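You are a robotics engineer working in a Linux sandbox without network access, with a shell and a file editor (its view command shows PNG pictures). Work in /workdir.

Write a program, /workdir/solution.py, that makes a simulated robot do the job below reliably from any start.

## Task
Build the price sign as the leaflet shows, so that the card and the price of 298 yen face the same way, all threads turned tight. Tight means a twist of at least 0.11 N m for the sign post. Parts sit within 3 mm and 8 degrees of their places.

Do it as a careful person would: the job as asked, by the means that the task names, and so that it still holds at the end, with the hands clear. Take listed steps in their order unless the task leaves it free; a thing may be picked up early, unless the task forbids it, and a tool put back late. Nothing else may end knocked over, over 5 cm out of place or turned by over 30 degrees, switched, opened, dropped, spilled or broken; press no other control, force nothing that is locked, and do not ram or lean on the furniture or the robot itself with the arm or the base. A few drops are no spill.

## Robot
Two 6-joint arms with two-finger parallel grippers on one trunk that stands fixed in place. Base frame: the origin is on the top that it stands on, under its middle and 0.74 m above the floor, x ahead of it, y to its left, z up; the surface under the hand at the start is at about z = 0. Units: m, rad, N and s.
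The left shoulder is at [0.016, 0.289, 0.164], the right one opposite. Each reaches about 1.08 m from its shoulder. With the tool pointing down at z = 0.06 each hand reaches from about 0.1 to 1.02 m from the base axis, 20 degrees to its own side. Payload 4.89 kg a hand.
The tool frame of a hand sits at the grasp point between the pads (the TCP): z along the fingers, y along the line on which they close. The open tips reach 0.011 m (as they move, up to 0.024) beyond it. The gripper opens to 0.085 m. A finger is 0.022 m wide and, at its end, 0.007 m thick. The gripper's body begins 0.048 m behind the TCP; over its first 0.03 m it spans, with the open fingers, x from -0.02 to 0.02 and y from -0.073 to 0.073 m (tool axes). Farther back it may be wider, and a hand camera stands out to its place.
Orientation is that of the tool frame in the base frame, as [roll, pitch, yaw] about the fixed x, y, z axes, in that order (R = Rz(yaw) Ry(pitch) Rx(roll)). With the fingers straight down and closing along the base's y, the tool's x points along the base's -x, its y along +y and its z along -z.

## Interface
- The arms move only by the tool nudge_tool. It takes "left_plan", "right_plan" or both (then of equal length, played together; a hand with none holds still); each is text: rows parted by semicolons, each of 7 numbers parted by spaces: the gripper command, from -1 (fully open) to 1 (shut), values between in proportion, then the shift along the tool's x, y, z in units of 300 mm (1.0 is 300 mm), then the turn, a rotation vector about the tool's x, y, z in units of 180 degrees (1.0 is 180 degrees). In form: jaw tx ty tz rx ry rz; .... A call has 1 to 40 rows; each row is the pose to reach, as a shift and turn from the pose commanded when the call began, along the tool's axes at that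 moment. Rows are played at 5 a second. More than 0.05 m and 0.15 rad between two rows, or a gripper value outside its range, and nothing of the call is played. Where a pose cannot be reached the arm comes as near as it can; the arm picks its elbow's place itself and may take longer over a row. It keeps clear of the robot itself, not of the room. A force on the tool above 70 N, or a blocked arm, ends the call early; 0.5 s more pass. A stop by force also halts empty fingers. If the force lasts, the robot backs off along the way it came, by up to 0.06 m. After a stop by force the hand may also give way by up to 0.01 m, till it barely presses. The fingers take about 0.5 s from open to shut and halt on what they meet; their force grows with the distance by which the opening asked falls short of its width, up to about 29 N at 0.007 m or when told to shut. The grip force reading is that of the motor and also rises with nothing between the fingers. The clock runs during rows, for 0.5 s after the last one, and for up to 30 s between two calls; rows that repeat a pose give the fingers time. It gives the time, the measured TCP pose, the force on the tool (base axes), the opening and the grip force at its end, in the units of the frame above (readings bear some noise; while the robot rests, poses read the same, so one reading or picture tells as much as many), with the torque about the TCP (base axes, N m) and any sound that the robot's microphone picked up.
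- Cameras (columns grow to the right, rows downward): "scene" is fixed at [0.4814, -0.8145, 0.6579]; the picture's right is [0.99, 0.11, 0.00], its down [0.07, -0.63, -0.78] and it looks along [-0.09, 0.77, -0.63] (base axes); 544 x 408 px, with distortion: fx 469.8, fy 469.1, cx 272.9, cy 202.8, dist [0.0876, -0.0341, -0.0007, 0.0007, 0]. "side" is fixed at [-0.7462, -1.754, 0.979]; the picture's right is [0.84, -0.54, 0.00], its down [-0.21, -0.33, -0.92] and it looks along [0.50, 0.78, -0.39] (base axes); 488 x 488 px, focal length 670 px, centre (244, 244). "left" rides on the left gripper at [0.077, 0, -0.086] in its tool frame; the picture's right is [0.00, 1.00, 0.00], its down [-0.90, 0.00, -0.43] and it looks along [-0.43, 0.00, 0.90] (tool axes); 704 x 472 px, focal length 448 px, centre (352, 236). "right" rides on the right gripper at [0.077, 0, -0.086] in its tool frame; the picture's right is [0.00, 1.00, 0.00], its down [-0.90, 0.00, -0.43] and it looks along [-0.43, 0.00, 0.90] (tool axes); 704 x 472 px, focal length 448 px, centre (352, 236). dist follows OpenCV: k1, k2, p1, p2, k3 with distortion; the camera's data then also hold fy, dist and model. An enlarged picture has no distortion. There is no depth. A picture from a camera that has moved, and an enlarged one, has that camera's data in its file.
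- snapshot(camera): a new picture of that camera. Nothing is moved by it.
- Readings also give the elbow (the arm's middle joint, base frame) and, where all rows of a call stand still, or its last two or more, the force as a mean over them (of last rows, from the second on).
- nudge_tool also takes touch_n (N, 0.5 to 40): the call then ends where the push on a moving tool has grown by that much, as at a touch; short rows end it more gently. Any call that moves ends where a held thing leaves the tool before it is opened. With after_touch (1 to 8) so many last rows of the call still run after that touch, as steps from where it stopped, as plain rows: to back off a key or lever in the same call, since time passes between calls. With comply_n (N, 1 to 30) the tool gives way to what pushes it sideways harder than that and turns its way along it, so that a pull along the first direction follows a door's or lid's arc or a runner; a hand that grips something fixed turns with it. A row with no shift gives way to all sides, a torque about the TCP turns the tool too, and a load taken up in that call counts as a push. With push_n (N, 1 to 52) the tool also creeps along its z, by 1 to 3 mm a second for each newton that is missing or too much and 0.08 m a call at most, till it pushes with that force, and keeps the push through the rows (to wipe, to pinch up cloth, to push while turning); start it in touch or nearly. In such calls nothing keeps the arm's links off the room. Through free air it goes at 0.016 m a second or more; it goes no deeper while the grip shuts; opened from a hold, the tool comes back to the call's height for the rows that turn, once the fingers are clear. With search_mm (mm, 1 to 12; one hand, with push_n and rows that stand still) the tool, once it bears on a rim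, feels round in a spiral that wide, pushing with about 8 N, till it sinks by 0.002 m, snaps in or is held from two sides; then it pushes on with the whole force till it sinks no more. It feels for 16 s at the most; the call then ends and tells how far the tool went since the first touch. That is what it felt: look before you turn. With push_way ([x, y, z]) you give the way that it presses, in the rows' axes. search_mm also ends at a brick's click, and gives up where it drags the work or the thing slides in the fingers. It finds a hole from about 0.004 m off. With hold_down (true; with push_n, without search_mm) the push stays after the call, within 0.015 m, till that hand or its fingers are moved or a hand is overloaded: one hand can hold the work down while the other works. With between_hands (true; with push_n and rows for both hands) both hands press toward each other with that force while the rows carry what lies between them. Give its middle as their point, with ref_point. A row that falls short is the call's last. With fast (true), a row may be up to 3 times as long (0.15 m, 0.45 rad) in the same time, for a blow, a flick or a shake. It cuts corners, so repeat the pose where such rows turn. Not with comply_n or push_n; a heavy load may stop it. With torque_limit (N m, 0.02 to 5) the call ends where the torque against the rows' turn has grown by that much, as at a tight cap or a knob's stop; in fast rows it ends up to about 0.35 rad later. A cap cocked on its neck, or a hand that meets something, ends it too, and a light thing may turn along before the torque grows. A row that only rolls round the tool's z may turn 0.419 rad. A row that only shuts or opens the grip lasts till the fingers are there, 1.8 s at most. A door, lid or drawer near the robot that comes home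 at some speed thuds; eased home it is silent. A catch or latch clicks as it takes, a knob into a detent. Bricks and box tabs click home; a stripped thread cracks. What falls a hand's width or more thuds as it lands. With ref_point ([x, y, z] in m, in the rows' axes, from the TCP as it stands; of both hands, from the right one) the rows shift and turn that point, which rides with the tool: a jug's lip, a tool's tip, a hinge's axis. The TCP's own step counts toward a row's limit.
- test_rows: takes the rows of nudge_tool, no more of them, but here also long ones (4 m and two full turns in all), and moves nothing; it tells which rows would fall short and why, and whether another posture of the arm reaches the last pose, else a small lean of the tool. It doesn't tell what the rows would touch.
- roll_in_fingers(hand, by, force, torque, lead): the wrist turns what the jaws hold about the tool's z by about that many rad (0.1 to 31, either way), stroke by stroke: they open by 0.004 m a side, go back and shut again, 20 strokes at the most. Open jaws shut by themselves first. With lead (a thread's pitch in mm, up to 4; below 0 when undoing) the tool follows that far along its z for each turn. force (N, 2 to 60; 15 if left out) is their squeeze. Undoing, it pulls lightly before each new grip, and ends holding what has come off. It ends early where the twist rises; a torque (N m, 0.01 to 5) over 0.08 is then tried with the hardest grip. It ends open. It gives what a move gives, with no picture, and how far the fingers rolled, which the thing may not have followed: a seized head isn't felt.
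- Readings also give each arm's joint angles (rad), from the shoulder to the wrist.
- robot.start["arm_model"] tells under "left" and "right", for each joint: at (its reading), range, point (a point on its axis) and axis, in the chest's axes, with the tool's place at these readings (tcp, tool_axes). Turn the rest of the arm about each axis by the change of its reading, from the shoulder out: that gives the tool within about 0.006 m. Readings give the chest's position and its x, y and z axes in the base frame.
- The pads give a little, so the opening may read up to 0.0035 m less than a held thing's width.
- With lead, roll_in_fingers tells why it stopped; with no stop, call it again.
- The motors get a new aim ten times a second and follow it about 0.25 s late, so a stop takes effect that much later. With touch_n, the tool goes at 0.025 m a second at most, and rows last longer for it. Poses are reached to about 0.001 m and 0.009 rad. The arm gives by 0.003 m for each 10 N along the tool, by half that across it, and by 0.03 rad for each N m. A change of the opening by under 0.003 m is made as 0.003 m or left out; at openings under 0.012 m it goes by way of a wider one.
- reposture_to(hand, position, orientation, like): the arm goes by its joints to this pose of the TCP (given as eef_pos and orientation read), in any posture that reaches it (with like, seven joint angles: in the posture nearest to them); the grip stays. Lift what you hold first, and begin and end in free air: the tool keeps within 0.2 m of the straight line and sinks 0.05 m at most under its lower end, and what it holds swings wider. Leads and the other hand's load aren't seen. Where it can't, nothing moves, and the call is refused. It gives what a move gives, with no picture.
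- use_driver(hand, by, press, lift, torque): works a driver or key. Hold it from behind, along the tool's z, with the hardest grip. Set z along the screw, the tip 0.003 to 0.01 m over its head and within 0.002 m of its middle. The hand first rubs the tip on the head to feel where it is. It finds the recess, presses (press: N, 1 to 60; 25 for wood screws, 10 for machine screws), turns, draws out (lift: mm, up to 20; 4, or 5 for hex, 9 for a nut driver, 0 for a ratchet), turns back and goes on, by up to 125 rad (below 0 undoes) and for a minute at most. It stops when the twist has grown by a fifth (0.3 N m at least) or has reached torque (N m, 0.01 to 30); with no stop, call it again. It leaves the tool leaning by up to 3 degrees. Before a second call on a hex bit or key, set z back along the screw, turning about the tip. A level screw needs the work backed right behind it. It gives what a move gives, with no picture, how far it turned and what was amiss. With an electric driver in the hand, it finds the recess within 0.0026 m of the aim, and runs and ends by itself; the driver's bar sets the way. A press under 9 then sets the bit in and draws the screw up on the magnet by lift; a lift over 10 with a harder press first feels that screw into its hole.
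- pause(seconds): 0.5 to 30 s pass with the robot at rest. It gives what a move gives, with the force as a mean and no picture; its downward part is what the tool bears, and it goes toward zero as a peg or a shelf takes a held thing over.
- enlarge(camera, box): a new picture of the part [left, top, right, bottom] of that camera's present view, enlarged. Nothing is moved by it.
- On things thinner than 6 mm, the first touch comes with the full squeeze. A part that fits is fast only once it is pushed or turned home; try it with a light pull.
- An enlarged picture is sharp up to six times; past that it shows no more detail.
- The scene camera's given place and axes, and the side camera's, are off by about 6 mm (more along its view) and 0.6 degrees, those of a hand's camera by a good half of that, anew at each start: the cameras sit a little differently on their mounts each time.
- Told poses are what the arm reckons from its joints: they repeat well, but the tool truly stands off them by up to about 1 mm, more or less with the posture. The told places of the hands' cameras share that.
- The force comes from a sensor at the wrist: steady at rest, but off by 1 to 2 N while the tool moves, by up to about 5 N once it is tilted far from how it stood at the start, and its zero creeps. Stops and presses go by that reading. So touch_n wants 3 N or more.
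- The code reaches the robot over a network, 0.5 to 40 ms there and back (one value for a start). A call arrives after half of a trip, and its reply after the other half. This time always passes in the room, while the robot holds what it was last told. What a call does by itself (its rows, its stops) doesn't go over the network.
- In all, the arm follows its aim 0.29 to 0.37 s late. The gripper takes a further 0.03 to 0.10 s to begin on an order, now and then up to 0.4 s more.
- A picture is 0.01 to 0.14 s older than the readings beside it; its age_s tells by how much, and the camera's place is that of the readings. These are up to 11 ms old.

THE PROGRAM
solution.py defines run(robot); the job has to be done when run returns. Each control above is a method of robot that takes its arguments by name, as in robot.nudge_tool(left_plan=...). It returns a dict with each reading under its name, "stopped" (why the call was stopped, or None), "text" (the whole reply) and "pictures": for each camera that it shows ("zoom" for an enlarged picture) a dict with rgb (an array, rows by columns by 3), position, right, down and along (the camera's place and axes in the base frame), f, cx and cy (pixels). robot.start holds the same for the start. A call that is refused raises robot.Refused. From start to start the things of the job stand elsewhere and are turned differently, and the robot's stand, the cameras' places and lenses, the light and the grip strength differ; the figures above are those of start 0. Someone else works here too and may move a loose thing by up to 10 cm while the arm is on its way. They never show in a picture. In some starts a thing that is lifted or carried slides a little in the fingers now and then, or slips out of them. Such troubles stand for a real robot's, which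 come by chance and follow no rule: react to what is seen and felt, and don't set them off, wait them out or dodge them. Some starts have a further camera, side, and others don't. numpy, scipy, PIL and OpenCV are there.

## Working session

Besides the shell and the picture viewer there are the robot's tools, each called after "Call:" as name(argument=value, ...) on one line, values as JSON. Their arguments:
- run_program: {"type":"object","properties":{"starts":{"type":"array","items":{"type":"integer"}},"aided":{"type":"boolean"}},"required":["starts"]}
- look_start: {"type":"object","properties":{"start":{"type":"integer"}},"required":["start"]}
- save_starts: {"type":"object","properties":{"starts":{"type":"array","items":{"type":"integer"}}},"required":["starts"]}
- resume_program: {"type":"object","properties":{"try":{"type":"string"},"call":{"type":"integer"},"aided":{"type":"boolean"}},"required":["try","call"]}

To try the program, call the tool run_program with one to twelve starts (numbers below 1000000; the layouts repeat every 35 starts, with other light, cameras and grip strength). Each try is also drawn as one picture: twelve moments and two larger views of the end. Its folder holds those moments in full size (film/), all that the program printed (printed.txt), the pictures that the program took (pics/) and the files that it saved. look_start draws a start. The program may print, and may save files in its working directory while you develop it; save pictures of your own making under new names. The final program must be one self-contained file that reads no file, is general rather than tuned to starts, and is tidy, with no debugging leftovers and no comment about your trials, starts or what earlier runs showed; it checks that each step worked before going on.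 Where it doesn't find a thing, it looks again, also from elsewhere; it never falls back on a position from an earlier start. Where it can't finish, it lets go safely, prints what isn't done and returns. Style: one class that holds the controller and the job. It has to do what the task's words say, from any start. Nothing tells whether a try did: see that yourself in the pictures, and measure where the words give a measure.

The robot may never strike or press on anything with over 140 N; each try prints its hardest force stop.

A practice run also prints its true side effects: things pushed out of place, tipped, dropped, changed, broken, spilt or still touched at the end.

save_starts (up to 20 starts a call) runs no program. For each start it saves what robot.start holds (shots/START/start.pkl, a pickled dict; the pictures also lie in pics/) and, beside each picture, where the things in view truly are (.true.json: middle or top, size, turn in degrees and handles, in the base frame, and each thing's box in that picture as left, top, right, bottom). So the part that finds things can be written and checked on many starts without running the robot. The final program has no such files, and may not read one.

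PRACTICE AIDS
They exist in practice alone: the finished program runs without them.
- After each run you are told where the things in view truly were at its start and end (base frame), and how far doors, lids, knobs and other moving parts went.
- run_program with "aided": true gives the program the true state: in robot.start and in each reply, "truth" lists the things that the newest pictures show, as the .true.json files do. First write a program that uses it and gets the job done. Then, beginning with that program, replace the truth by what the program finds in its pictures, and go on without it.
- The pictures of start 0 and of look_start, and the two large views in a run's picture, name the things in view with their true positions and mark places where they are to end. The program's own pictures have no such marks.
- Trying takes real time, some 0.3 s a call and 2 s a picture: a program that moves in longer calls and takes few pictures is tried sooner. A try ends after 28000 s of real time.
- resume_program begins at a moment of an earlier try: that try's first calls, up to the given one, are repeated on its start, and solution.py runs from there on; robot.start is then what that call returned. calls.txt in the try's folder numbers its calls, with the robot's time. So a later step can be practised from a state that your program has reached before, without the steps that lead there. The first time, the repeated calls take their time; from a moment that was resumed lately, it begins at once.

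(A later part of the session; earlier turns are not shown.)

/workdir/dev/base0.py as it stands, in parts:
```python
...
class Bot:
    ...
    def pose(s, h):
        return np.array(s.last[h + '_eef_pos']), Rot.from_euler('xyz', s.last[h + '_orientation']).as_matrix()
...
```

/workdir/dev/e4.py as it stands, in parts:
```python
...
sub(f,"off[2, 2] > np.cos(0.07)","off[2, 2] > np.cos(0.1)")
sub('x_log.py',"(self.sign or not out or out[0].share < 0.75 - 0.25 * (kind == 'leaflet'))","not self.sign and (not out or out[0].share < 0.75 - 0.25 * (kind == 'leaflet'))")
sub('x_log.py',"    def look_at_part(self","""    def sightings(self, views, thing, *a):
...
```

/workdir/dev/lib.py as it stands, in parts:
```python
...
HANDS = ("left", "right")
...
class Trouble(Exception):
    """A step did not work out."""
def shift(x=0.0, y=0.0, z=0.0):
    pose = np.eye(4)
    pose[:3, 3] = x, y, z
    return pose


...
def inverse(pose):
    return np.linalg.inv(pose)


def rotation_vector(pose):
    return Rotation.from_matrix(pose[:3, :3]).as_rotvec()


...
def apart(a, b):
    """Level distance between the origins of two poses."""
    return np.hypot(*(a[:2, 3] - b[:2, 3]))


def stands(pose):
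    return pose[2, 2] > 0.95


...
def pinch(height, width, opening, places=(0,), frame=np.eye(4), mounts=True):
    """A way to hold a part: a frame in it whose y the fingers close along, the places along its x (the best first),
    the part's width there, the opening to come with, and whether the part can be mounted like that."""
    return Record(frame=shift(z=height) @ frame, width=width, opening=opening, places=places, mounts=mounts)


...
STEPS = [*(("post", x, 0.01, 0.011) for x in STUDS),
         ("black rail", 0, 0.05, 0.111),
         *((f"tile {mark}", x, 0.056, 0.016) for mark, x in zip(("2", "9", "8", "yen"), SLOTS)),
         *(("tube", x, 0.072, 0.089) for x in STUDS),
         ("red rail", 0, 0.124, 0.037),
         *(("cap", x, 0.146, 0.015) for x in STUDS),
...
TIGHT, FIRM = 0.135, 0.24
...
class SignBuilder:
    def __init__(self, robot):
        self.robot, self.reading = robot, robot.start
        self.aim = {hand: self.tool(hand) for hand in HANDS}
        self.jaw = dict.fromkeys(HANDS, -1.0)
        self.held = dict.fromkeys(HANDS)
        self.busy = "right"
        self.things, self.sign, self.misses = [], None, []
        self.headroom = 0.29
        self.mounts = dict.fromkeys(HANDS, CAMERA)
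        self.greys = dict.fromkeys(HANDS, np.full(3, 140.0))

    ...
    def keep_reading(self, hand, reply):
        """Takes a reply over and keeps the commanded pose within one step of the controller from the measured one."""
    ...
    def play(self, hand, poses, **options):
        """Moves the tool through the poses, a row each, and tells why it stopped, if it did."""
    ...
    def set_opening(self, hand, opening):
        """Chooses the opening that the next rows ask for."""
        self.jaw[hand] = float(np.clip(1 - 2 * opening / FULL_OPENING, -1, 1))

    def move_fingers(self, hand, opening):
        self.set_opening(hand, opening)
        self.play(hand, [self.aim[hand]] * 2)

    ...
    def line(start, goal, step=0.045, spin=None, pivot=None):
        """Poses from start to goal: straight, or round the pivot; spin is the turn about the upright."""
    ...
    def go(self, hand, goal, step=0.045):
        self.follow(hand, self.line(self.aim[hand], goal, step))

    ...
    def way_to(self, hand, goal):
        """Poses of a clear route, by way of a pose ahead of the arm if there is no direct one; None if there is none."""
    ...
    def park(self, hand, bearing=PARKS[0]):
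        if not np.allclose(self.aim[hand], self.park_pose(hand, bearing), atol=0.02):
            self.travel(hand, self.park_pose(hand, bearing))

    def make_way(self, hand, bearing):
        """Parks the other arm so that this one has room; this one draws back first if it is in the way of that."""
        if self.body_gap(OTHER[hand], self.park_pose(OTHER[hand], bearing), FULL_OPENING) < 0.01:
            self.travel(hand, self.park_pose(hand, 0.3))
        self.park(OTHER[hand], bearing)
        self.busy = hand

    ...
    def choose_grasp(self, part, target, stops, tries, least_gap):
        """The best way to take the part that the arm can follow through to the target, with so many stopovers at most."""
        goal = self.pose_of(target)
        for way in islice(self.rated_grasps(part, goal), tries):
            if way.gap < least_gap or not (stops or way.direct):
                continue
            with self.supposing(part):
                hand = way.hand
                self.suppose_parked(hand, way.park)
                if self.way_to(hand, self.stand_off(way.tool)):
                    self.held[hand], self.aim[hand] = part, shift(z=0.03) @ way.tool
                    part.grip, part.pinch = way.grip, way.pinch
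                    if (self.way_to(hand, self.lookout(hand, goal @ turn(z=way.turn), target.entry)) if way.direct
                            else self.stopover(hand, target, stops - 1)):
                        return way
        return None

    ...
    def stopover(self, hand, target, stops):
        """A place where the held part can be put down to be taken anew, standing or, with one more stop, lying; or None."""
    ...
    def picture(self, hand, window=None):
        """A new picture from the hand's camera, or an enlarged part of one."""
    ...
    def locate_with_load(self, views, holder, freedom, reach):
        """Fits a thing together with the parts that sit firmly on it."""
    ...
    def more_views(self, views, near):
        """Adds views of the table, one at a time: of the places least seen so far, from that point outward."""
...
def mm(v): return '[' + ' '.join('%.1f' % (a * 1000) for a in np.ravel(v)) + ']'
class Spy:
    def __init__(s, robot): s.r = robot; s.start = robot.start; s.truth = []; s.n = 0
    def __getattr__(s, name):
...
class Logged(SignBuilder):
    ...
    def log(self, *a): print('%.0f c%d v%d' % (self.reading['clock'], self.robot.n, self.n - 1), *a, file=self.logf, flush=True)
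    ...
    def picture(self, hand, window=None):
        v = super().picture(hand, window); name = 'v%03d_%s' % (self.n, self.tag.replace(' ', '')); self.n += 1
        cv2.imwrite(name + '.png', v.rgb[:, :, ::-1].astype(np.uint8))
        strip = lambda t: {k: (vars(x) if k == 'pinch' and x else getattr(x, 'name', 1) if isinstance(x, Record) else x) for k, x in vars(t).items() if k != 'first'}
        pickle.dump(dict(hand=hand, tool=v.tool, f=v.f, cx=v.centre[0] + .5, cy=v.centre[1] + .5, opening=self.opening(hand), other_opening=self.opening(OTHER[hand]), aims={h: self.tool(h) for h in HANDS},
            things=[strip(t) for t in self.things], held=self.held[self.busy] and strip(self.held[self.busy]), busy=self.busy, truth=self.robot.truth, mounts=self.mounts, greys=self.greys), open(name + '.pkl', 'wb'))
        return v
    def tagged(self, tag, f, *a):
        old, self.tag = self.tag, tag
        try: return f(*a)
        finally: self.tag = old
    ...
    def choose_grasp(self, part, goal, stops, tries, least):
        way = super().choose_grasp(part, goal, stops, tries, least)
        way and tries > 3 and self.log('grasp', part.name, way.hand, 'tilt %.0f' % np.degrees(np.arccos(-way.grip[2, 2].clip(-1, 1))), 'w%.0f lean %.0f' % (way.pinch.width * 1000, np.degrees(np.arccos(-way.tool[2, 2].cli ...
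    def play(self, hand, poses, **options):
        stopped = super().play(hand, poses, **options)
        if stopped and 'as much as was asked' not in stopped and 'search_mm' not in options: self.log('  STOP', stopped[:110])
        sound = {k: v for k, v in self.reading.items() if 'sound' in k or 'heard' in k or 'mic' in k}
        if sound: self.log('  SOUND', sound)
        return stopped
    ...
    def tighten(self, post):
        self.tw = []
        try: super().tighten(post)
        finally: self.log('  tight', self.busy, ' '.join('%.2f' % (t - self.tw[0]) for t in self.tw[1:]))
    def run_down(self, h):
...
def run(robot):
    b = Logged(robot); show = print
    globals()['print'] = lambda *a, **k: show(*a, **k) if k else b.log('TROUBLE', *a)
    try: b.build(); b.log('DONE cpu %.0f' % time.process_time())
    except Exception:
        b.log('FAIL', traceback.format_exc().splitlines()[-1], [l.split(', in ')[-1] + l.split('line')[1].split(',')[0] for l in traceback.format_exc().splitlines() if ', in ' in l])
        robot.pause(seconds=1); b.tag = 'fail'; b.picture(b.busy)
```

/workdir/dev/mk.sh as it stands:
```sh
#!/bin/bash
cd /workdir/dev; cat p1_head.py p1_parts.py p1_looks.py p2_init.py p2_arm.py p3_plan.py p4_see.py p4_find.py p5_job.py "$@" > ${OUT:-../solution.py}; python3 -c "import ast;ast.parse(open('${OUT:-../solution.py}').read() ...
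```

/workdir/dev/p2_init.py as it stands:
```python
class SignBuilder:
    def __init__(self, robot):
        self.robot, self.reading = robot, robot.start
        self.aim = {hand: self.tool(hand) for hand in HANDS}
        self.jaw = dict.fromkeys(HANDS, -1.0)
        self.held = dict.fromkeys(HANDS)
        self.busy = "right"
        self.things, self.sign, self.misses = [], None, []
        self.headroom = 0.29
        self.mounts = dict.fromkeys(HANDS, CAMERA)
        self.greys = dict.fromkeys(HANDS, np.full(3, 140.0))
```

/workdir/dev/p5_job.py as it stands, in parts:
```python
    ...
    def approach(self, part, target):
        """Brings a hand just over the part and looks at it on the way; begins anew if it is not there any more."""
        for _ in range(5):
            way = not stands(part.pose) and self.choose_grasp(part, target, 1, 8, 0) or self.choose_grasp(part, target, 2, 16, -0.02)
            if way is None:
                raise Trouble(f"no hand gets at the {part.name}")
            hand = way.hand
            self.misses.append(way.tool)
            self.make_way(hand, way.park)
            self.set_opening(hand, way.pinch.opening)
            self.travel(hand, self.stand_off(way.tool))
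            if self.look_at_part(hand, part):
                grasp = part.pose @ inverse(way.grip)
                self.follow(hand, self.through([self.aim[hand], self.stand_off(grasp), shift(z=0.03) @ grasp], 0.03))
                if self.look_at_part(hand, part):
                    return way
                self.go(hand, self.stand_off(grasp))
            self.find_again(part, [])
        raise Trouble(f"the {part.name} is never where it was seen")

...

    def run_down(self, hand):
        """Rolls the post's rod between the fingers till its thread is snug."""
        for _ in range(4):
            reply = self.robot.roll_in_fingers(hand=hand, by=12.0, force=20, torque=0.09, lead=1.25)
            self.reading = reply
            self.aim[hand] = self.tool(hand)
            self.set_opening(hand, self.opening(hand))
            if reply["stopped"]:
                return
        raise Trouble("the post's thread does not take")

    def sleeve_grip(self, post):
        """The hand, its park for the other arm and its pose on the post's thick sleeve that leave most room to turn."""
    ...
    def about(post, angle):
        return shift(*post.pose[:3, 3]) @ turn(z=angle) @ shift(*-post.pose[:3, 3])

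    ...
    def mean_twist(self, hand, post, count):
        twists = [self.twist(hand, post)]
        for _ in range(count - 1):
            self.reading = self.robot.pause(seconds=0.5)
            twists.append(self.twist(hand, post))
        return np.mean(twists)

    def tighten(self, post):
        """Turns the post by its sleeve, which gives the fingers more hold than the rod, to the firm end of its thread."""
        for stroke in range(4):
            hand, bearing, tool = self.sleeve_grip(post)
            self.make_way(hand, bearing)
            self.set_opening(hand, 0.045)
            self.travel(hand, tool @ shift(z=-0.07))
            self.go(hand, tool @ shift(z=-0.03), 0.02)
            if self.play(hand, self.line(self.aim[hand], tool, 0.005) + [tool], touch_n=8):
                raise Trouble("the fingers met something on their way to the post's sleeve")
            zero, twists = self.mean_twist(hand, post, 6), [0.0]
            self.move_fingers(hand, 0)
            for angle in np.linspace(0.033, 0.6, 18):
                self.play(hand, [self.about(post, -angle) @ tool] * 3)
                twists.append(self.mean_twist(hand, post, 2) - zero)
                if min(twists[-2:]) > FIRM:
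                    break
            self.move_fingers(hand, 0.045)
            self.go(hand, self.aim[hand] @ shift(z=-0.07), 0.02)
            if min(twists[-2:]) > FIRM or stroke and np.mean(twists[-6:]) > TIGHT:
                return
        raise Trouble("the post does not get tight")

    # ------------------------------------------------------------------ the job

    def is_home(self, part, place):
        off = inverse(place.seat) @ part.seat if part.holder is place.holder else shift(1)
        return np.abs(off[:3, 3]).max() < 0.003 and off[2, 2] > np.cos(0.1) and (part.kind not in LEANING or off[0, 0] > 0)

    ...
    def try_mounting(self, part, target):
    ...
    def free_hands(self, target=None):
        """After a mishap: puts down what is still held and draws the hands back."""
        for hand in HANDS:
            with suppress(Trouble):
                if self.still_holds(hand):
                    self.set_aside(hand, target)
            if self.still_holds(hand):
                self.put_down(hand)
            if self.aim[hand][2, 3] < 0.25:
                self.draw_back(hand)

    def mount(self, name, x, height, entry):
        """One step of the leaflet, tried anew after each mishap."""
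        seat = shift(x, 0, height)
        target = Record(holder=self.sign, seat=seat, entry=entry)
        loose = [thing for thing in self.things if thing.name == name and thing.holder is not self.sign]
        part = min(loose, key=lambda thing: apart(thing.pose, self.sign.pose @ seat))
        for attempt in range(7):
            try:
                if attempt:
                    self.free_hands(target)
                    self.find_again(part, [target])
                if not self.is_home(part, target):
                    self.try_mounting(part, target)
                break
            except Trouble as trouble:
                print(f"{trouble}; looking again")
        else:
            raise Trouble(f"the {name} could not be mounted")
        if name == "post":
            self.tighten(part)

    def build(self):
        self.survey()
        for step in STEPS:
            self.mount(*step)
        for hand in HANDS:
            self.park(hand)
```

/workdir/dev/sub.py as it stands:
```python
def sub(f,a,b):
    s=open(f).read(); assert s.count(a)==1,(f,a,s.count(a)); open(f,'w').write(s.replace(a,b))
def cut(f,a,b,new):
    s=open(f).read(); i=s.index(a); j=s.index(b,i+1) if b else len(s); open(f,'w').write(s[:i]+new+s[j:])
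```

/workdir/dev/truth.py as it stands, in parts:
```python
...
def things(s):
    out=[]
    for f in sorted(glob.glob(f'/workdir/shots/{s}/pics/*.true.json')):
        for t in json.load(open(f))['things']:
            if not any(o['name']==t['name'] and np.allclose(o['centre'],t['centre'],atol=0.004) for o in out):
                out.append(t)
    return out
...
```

```bash
cd /workdir/dev; python3 - <<'E'
from sub import *
sub('p3_plan.py','else self.stopover(hand, target, stops - 1)):','else stops == np.inf or self.stopover(hand, target, stops - 1)):')
sub('p5_job.py','''            way = not stands(part.pose) and self.choose_grasp(part, target, 1, 8, 0) or self.choose_grasp(part, target, 2, 16, -0.02)
''','''            demands = [(1, 8, 0)] * (not stands(part.pose)) + [(2, 16, -0.02), (np.inf, 16, -0.02)]
            way = next(filter(None, (self.choose_grasp(part, target, *demand) for demand in demands)), None)
''')
cut('p5_job.py','    def tighten','    # ------------------------------------------------------------------ the job','''    def tighten(self, post):
        """Turns the post by its sleeve, which gives the fingers more hold than the rod, to the firm end of its thread."""
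        for stroke in range(4):
            hand, bearing, tool = self.sleeve_grip(post)
            self.make_way(hand, bearing)
            self.set_opening(hand, 0.045)
            self.travel(hand, tool @ shift(z=-0.07))
            self.go(hand, tool @ shift(z=-0.03), 0.02)
            fit = self.locate_with_load([self.picture(hand)], self.sign, (0.002, 0.002, 0, 0, 0, 0.02), 0.005)
            if fit.share < 0.35 or apart(fit.pose @ post.seat, post.pose) > 0.004:
                raise Trouble("the foot is not where it was")
            if self.play(hand, self.line(self.aim[hand], tool, 0.005) + [tool], touch_n=8):
                raise Trouble("the fingers met something on their way to the post's sleeve")
            zero, twists = self.mean_twist(hand, post, 6), [0.0]
            self.move_fingers(hand, 0)
            for angle in np.linspace(0.033, 0.6, 18):
                self.play(hand, [self.about(post, -angle) @ tool] * 3)
                twists.append(self.mean_twist(hand, post, 2) - zero)
                if min(twists[-2:]) > FIRM:
                    break
            self.move_fingers(hand, 0.045)
            self.go(hand, self.aim[hand] @ shift(z=-0.07), 0.02)
            if min(twists[-2:]) > FIRM or stroke and np.mean(twists[-6:]) > TIGHT:
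                return
        raise Trouble("the post does not get tight")

''')
cut('p5_job.py','        for attempt in range(7):',None,'''        for attempt in range(7):
            try:
                if attempt:
                    self.free_hands(target)
                    self.find_again(part, [target])
                if not self.is_home(part, target):
                    self.try_mounting(part, target)
                return self.tighten(part) if name == "post" else None
            except self.mishaps as mishap:
                print(f"{name}: {mishap}")
        raise Trouble(f"the {name} could not be mounted")

    def build(self):
        """Does the leaflet's steps in their order, as far as they succeed, and leaves the hands empty and clear."""
        steps = list(STEPS)
        try:
            self.survey()
            while steps:
                self.mount(*steps[0])
                steps.pop(0)
        except self.mishaps as mishap:
            print(f"Giving up: {mishap}.")
            with suppress(*self.mishaps):
                self.free_hands()
        for hand in HANDS:
            with suppress(*self.mishaps):
                self.park(hand)
        print("Not done: " + ", ".join(name for name, *_ in steps) + "." if steps else "The sign is built.")

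''')
sub('p5_job.py','with suppress(Trouble):','with suppress(*self.mishaps):')
sub('p2_init.py','''        self.aim = {''','''        self.mishaps = Trouble, robot.Refused
        self.aim = {''')
sub('x_log.py',"s.truth = []; s.n = 0","s.truth = []; s.n = 0; s.Refused = robot.Refused")
sub('x_log.py',"b.log('TROUBLE', *a)","b.log('TROUBLE' if 'is built' not in a[0] else 'BUILT', *a)")
sub('x_log.py',"    def run_down(","""    def locate_with_load(self, *a):
        f = super().locate_with_load(*a)
        if self.tag == 'tight': self.log('  footcheck %.2f/%d' % (f.share, f.count), mm((inverse(a[1].pose) @ f.pose)[:2, 3]))
        return f
    def run_down(""")
sub('x_log.py',"try: super().tighten(post)","try: self.tagged('tight', super().tighten, post)")
sub('x_log.py',"for t in self.tw[1:]))","for t in self.tw[1:][-6:]))")
E
cat > p6_run.py <<'E'

def run(robot):
    SignBuilder(robot).build()
E
cat > x_drop.py <<'E'
class Dropper(Logged):
    todo = (); armed = False
    def survey(self):
        super().survey(); seed = int(self.things[1].pose[0, 3] * 1e6); self.rng = np.random.default_rng(seed)
        self.todo = ['tile 2', 'tile 9', 'tile 8', 'tile yen', 'card']
    def take(self, part, target):
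        out = super().take(part, target)
        if part.name in self.todo: self.todo.remove(part.name); self.armed = True
        return out
    def travel(self, hand, goal):
        if not (self.armed and self.held[hand]): return super().travel(hand, goal)
        self.armed = False; poses = self.way_to(hand, goal); k = int(self.rng.integers(2, min(14, len(poses) - 2))); part = self.held[hand]
        back = inverse(self.aim[hand]); self.set_opening(hand, part.pinch.width + 0.01)
        rows = [[1.0 if i < k else self.jaw[hand], *(back @ p)[:3, 3] / 0.3, *rotation_vector(back @ p) / np.pi] for i, p in enumerate(poses[:k + 2])]
        reply = self.robot.nudge_tool(**{hand + '_plan': '; '.join(' '.join('%.6f' % v for v in r) for r in rows)})
        self.aim[hand] = poses[k + 1]; self.keep_reading(hand, reply); self.play(hand, [self.aim[hand]] * 2)
        raise Trouble('DROPPED row %d from %.2f' % (k, part.pose[2, 3]))
    def find_again(self, part, places):
        if part.kind == 'card' and not self.todo:
            views = []; self.tag = 'cardfell'; ex = self.more_views(views, part.pose[:3, 3].copy())
            for _ in range(4): next(ex)
            raise RuntimeError('card seen')
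        return super().find_again(part, places)
Logged = Dropper
E
./mk.sh x_log.py x_drop.py; OUT=lib.py ./mk.sh x_log.py; cat dry.py | head -60
```

```text
"""Kinematic dry run of the planner on the saved layouts."""
import sys,time,pickle,os; sys.path[:0]=['/workdir/dev']
from lib import *
import lib
from truth import things
FOOT=pickle.load(open('/workdir/dev/foot.pkl','rb'))
class Dry(SignBuilder):
    def __init__(s,st):
        s.st=st; s.reading=pickle.load(open(f'/workdir/shots/{st}/start.pkl','rb'))
        s.aim={h:SignBuilder.tool(s,h) for h in HANDS}; s.tool=lambda h:s.aim[h]
        super().__init__(Record(start=s.reading)); s.t=0; s.notes=[]; lib.print=lambda m:s.notes.append('!'+m[:-15]); s.swing=0
    def opening(s,h): return s.held[h].pinch.width if s.held[h] else (1-s.jaw[h])/2*FULL_OPENING
    def play(s,h,poses,**o):
        s.t+=len(poses)*0.2+0.6; s.aim[h]=poses[-1]
        if s.held[h]: s.held[h].pose=s.aim[h]@s.held[h].grip
    def lower(s,h,goal,f): s.play(h,[shift(z=0.004*(s.held[h].kind=='post' and abs(goal[2,3]-0.01)<1e-4))@goal@inverse(s.held[h].grip)]); return 0
    def picture(s,h,window=None): return s.view_from(h,s.aim[h],s.aim[OTHER[h]],0.085)
    def look_at_part(s,*a): return True
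    confirm=straighten=read=check_seat=run_down=seek=look_at_part
    def on_card(s,view,goal,*a): return goal
    def look_at_load(s,v,h):
        p=s.held[h]
        if s.swing and p.kind in RAILS and not hasattr(p,'swung'): P=shift(z=0.016); p.grip=p.grip@P@turn(y=s.swing)@inverse(P); p.swung=1; p.pose=s.aim[h]@p.grip
        return p.kind not in (*RAILS,'card')
    def locate_with_load(s,*a): return Record(share=0)
    def find_load(s,*a): s.sided=True; return Record(share=0)
    def second_look(s,h,*a):
        s.sided=False; super().second_look(h,*a)
        if not s.sided: s.notes.append('noside '+s.held[h].name)
    def mean_twist(s,*a): s.tw=getattr(s,'tw',0)+0.3; return s.tw
    def sleeve_grip(s,post):
        h,b,tool=super().sleeve_grip(post); g=min(s.work_gap(h,s.about(post,-a)@tool,0.045,s.park_pose(OTHER[h],b),post) for a in (0,0.3,0.6))
        if g<0.003: s.notes.append('sleeve %.3f'%g)
        return h,b,tool
    def survey(s):
        for h in HANDS: s.aim[h]=s.park_pose(h,-0.9)
        L=[t for t in map(true_thing,things(s.st)) if t]; T={t.name:t for t in L}
        s.sign=s.add('foot',FOOT.get(s.st,flat(0.33,0.03,0,-np.pi/2))); s.headroom=0.12
        rack=s.add('tile rack',T['tile 8'].pose@shift(z=-0.006)); cr=s.add('card rack',T['card'].pose@shift(z=-0.006))
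        posts=[t for t in L if t.kind=='post']; d=posts[1].pose[:2,3]-posts[0].pose[:2,3]
        pb=s.add('peg block',flat(*(posts[0].pose[:2,3]+d/2),0,np.arctan2(d[1],d[0])))
        for t in L:
            if t.kind in ('post','tube','cap','flag','leaflet',*RAILS): s.add(t.kind,t.pose,pb if t.kind=='post' else None,0.014)
        for x,m in zip(RACK_SLOTS,["yen","5","8","2","9"]): s.add('tile',rack.pose@shift(x,0,0.006),rack,0.014).name='tile '+m
        s.add('card',cr.pose@shift(z=0.006),cr,0.014)
    def why(s,w,part):
        g=part.pose@inverse(w.grip); h=w.hand; o=w.pinch.opening; out=[]
        for nm,t in (('at',g),('up',shift(z=0.03)@g),('off',s.stand_off(g))):
            a=s.arm_shape(h,t); gr=s.hand_shape(t,o); sp=np.vstack([gr,a.far]); ot=s.park_pose(OTHER[h],w.park); b=s.arm_shape(OTHER[h],ot); mv=np.vstack([a.near[9:],a.middle,a.far,gr]); H=sp[:,2]-sp[:,3]
            out+=[(s.gap_between(sp,a.near)-0.033,nm+'-self'),(s.gap_between(gr[-3:],a.middle)-0.01,nm+'-cam'),(s.gap_between(mv,TRUNK)-0.01,nm+'-trunk'),(s.gap_between(mv,np.vstack([b.near,b.middle,b.far]))-0.05,nm+'-other'),(H[FINGER_BEADS:].min()-0.008,nm+'-table')]
            out+=[((s.distance_to(x,sp[:,:3])-sp[:,3]).min()-0.003-0.012*(x.kind=='leaflet'),nm+'-'+x.name) for x in s.things if x is not part]
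        return min(out)[1]
    def choose_grasp(s,part,goal,stops,tries,least):
        w=super().choose_grasp(part,goal,stops,tries,least)
        if tries<4 or not w: return w
        tl=np.degrees(np.arccos(-w.grip[2,2].clip(-1,1)))
        if not w.direct or w.gap<0.001 or w.park<-2: s.notes.append('%s:%s%.0f%s%s'%(part.name,w.hand[0]+'B'*(w.park<-2),tl,'' if w.direct else ' ASIDE',' gap %.3f %s'%(w.gap,s.why(w,part)) if w.gap<0.001 else ''))
        return w
if __name__=='__main__':
  for st in map(int,sys.argv[2:]):
```

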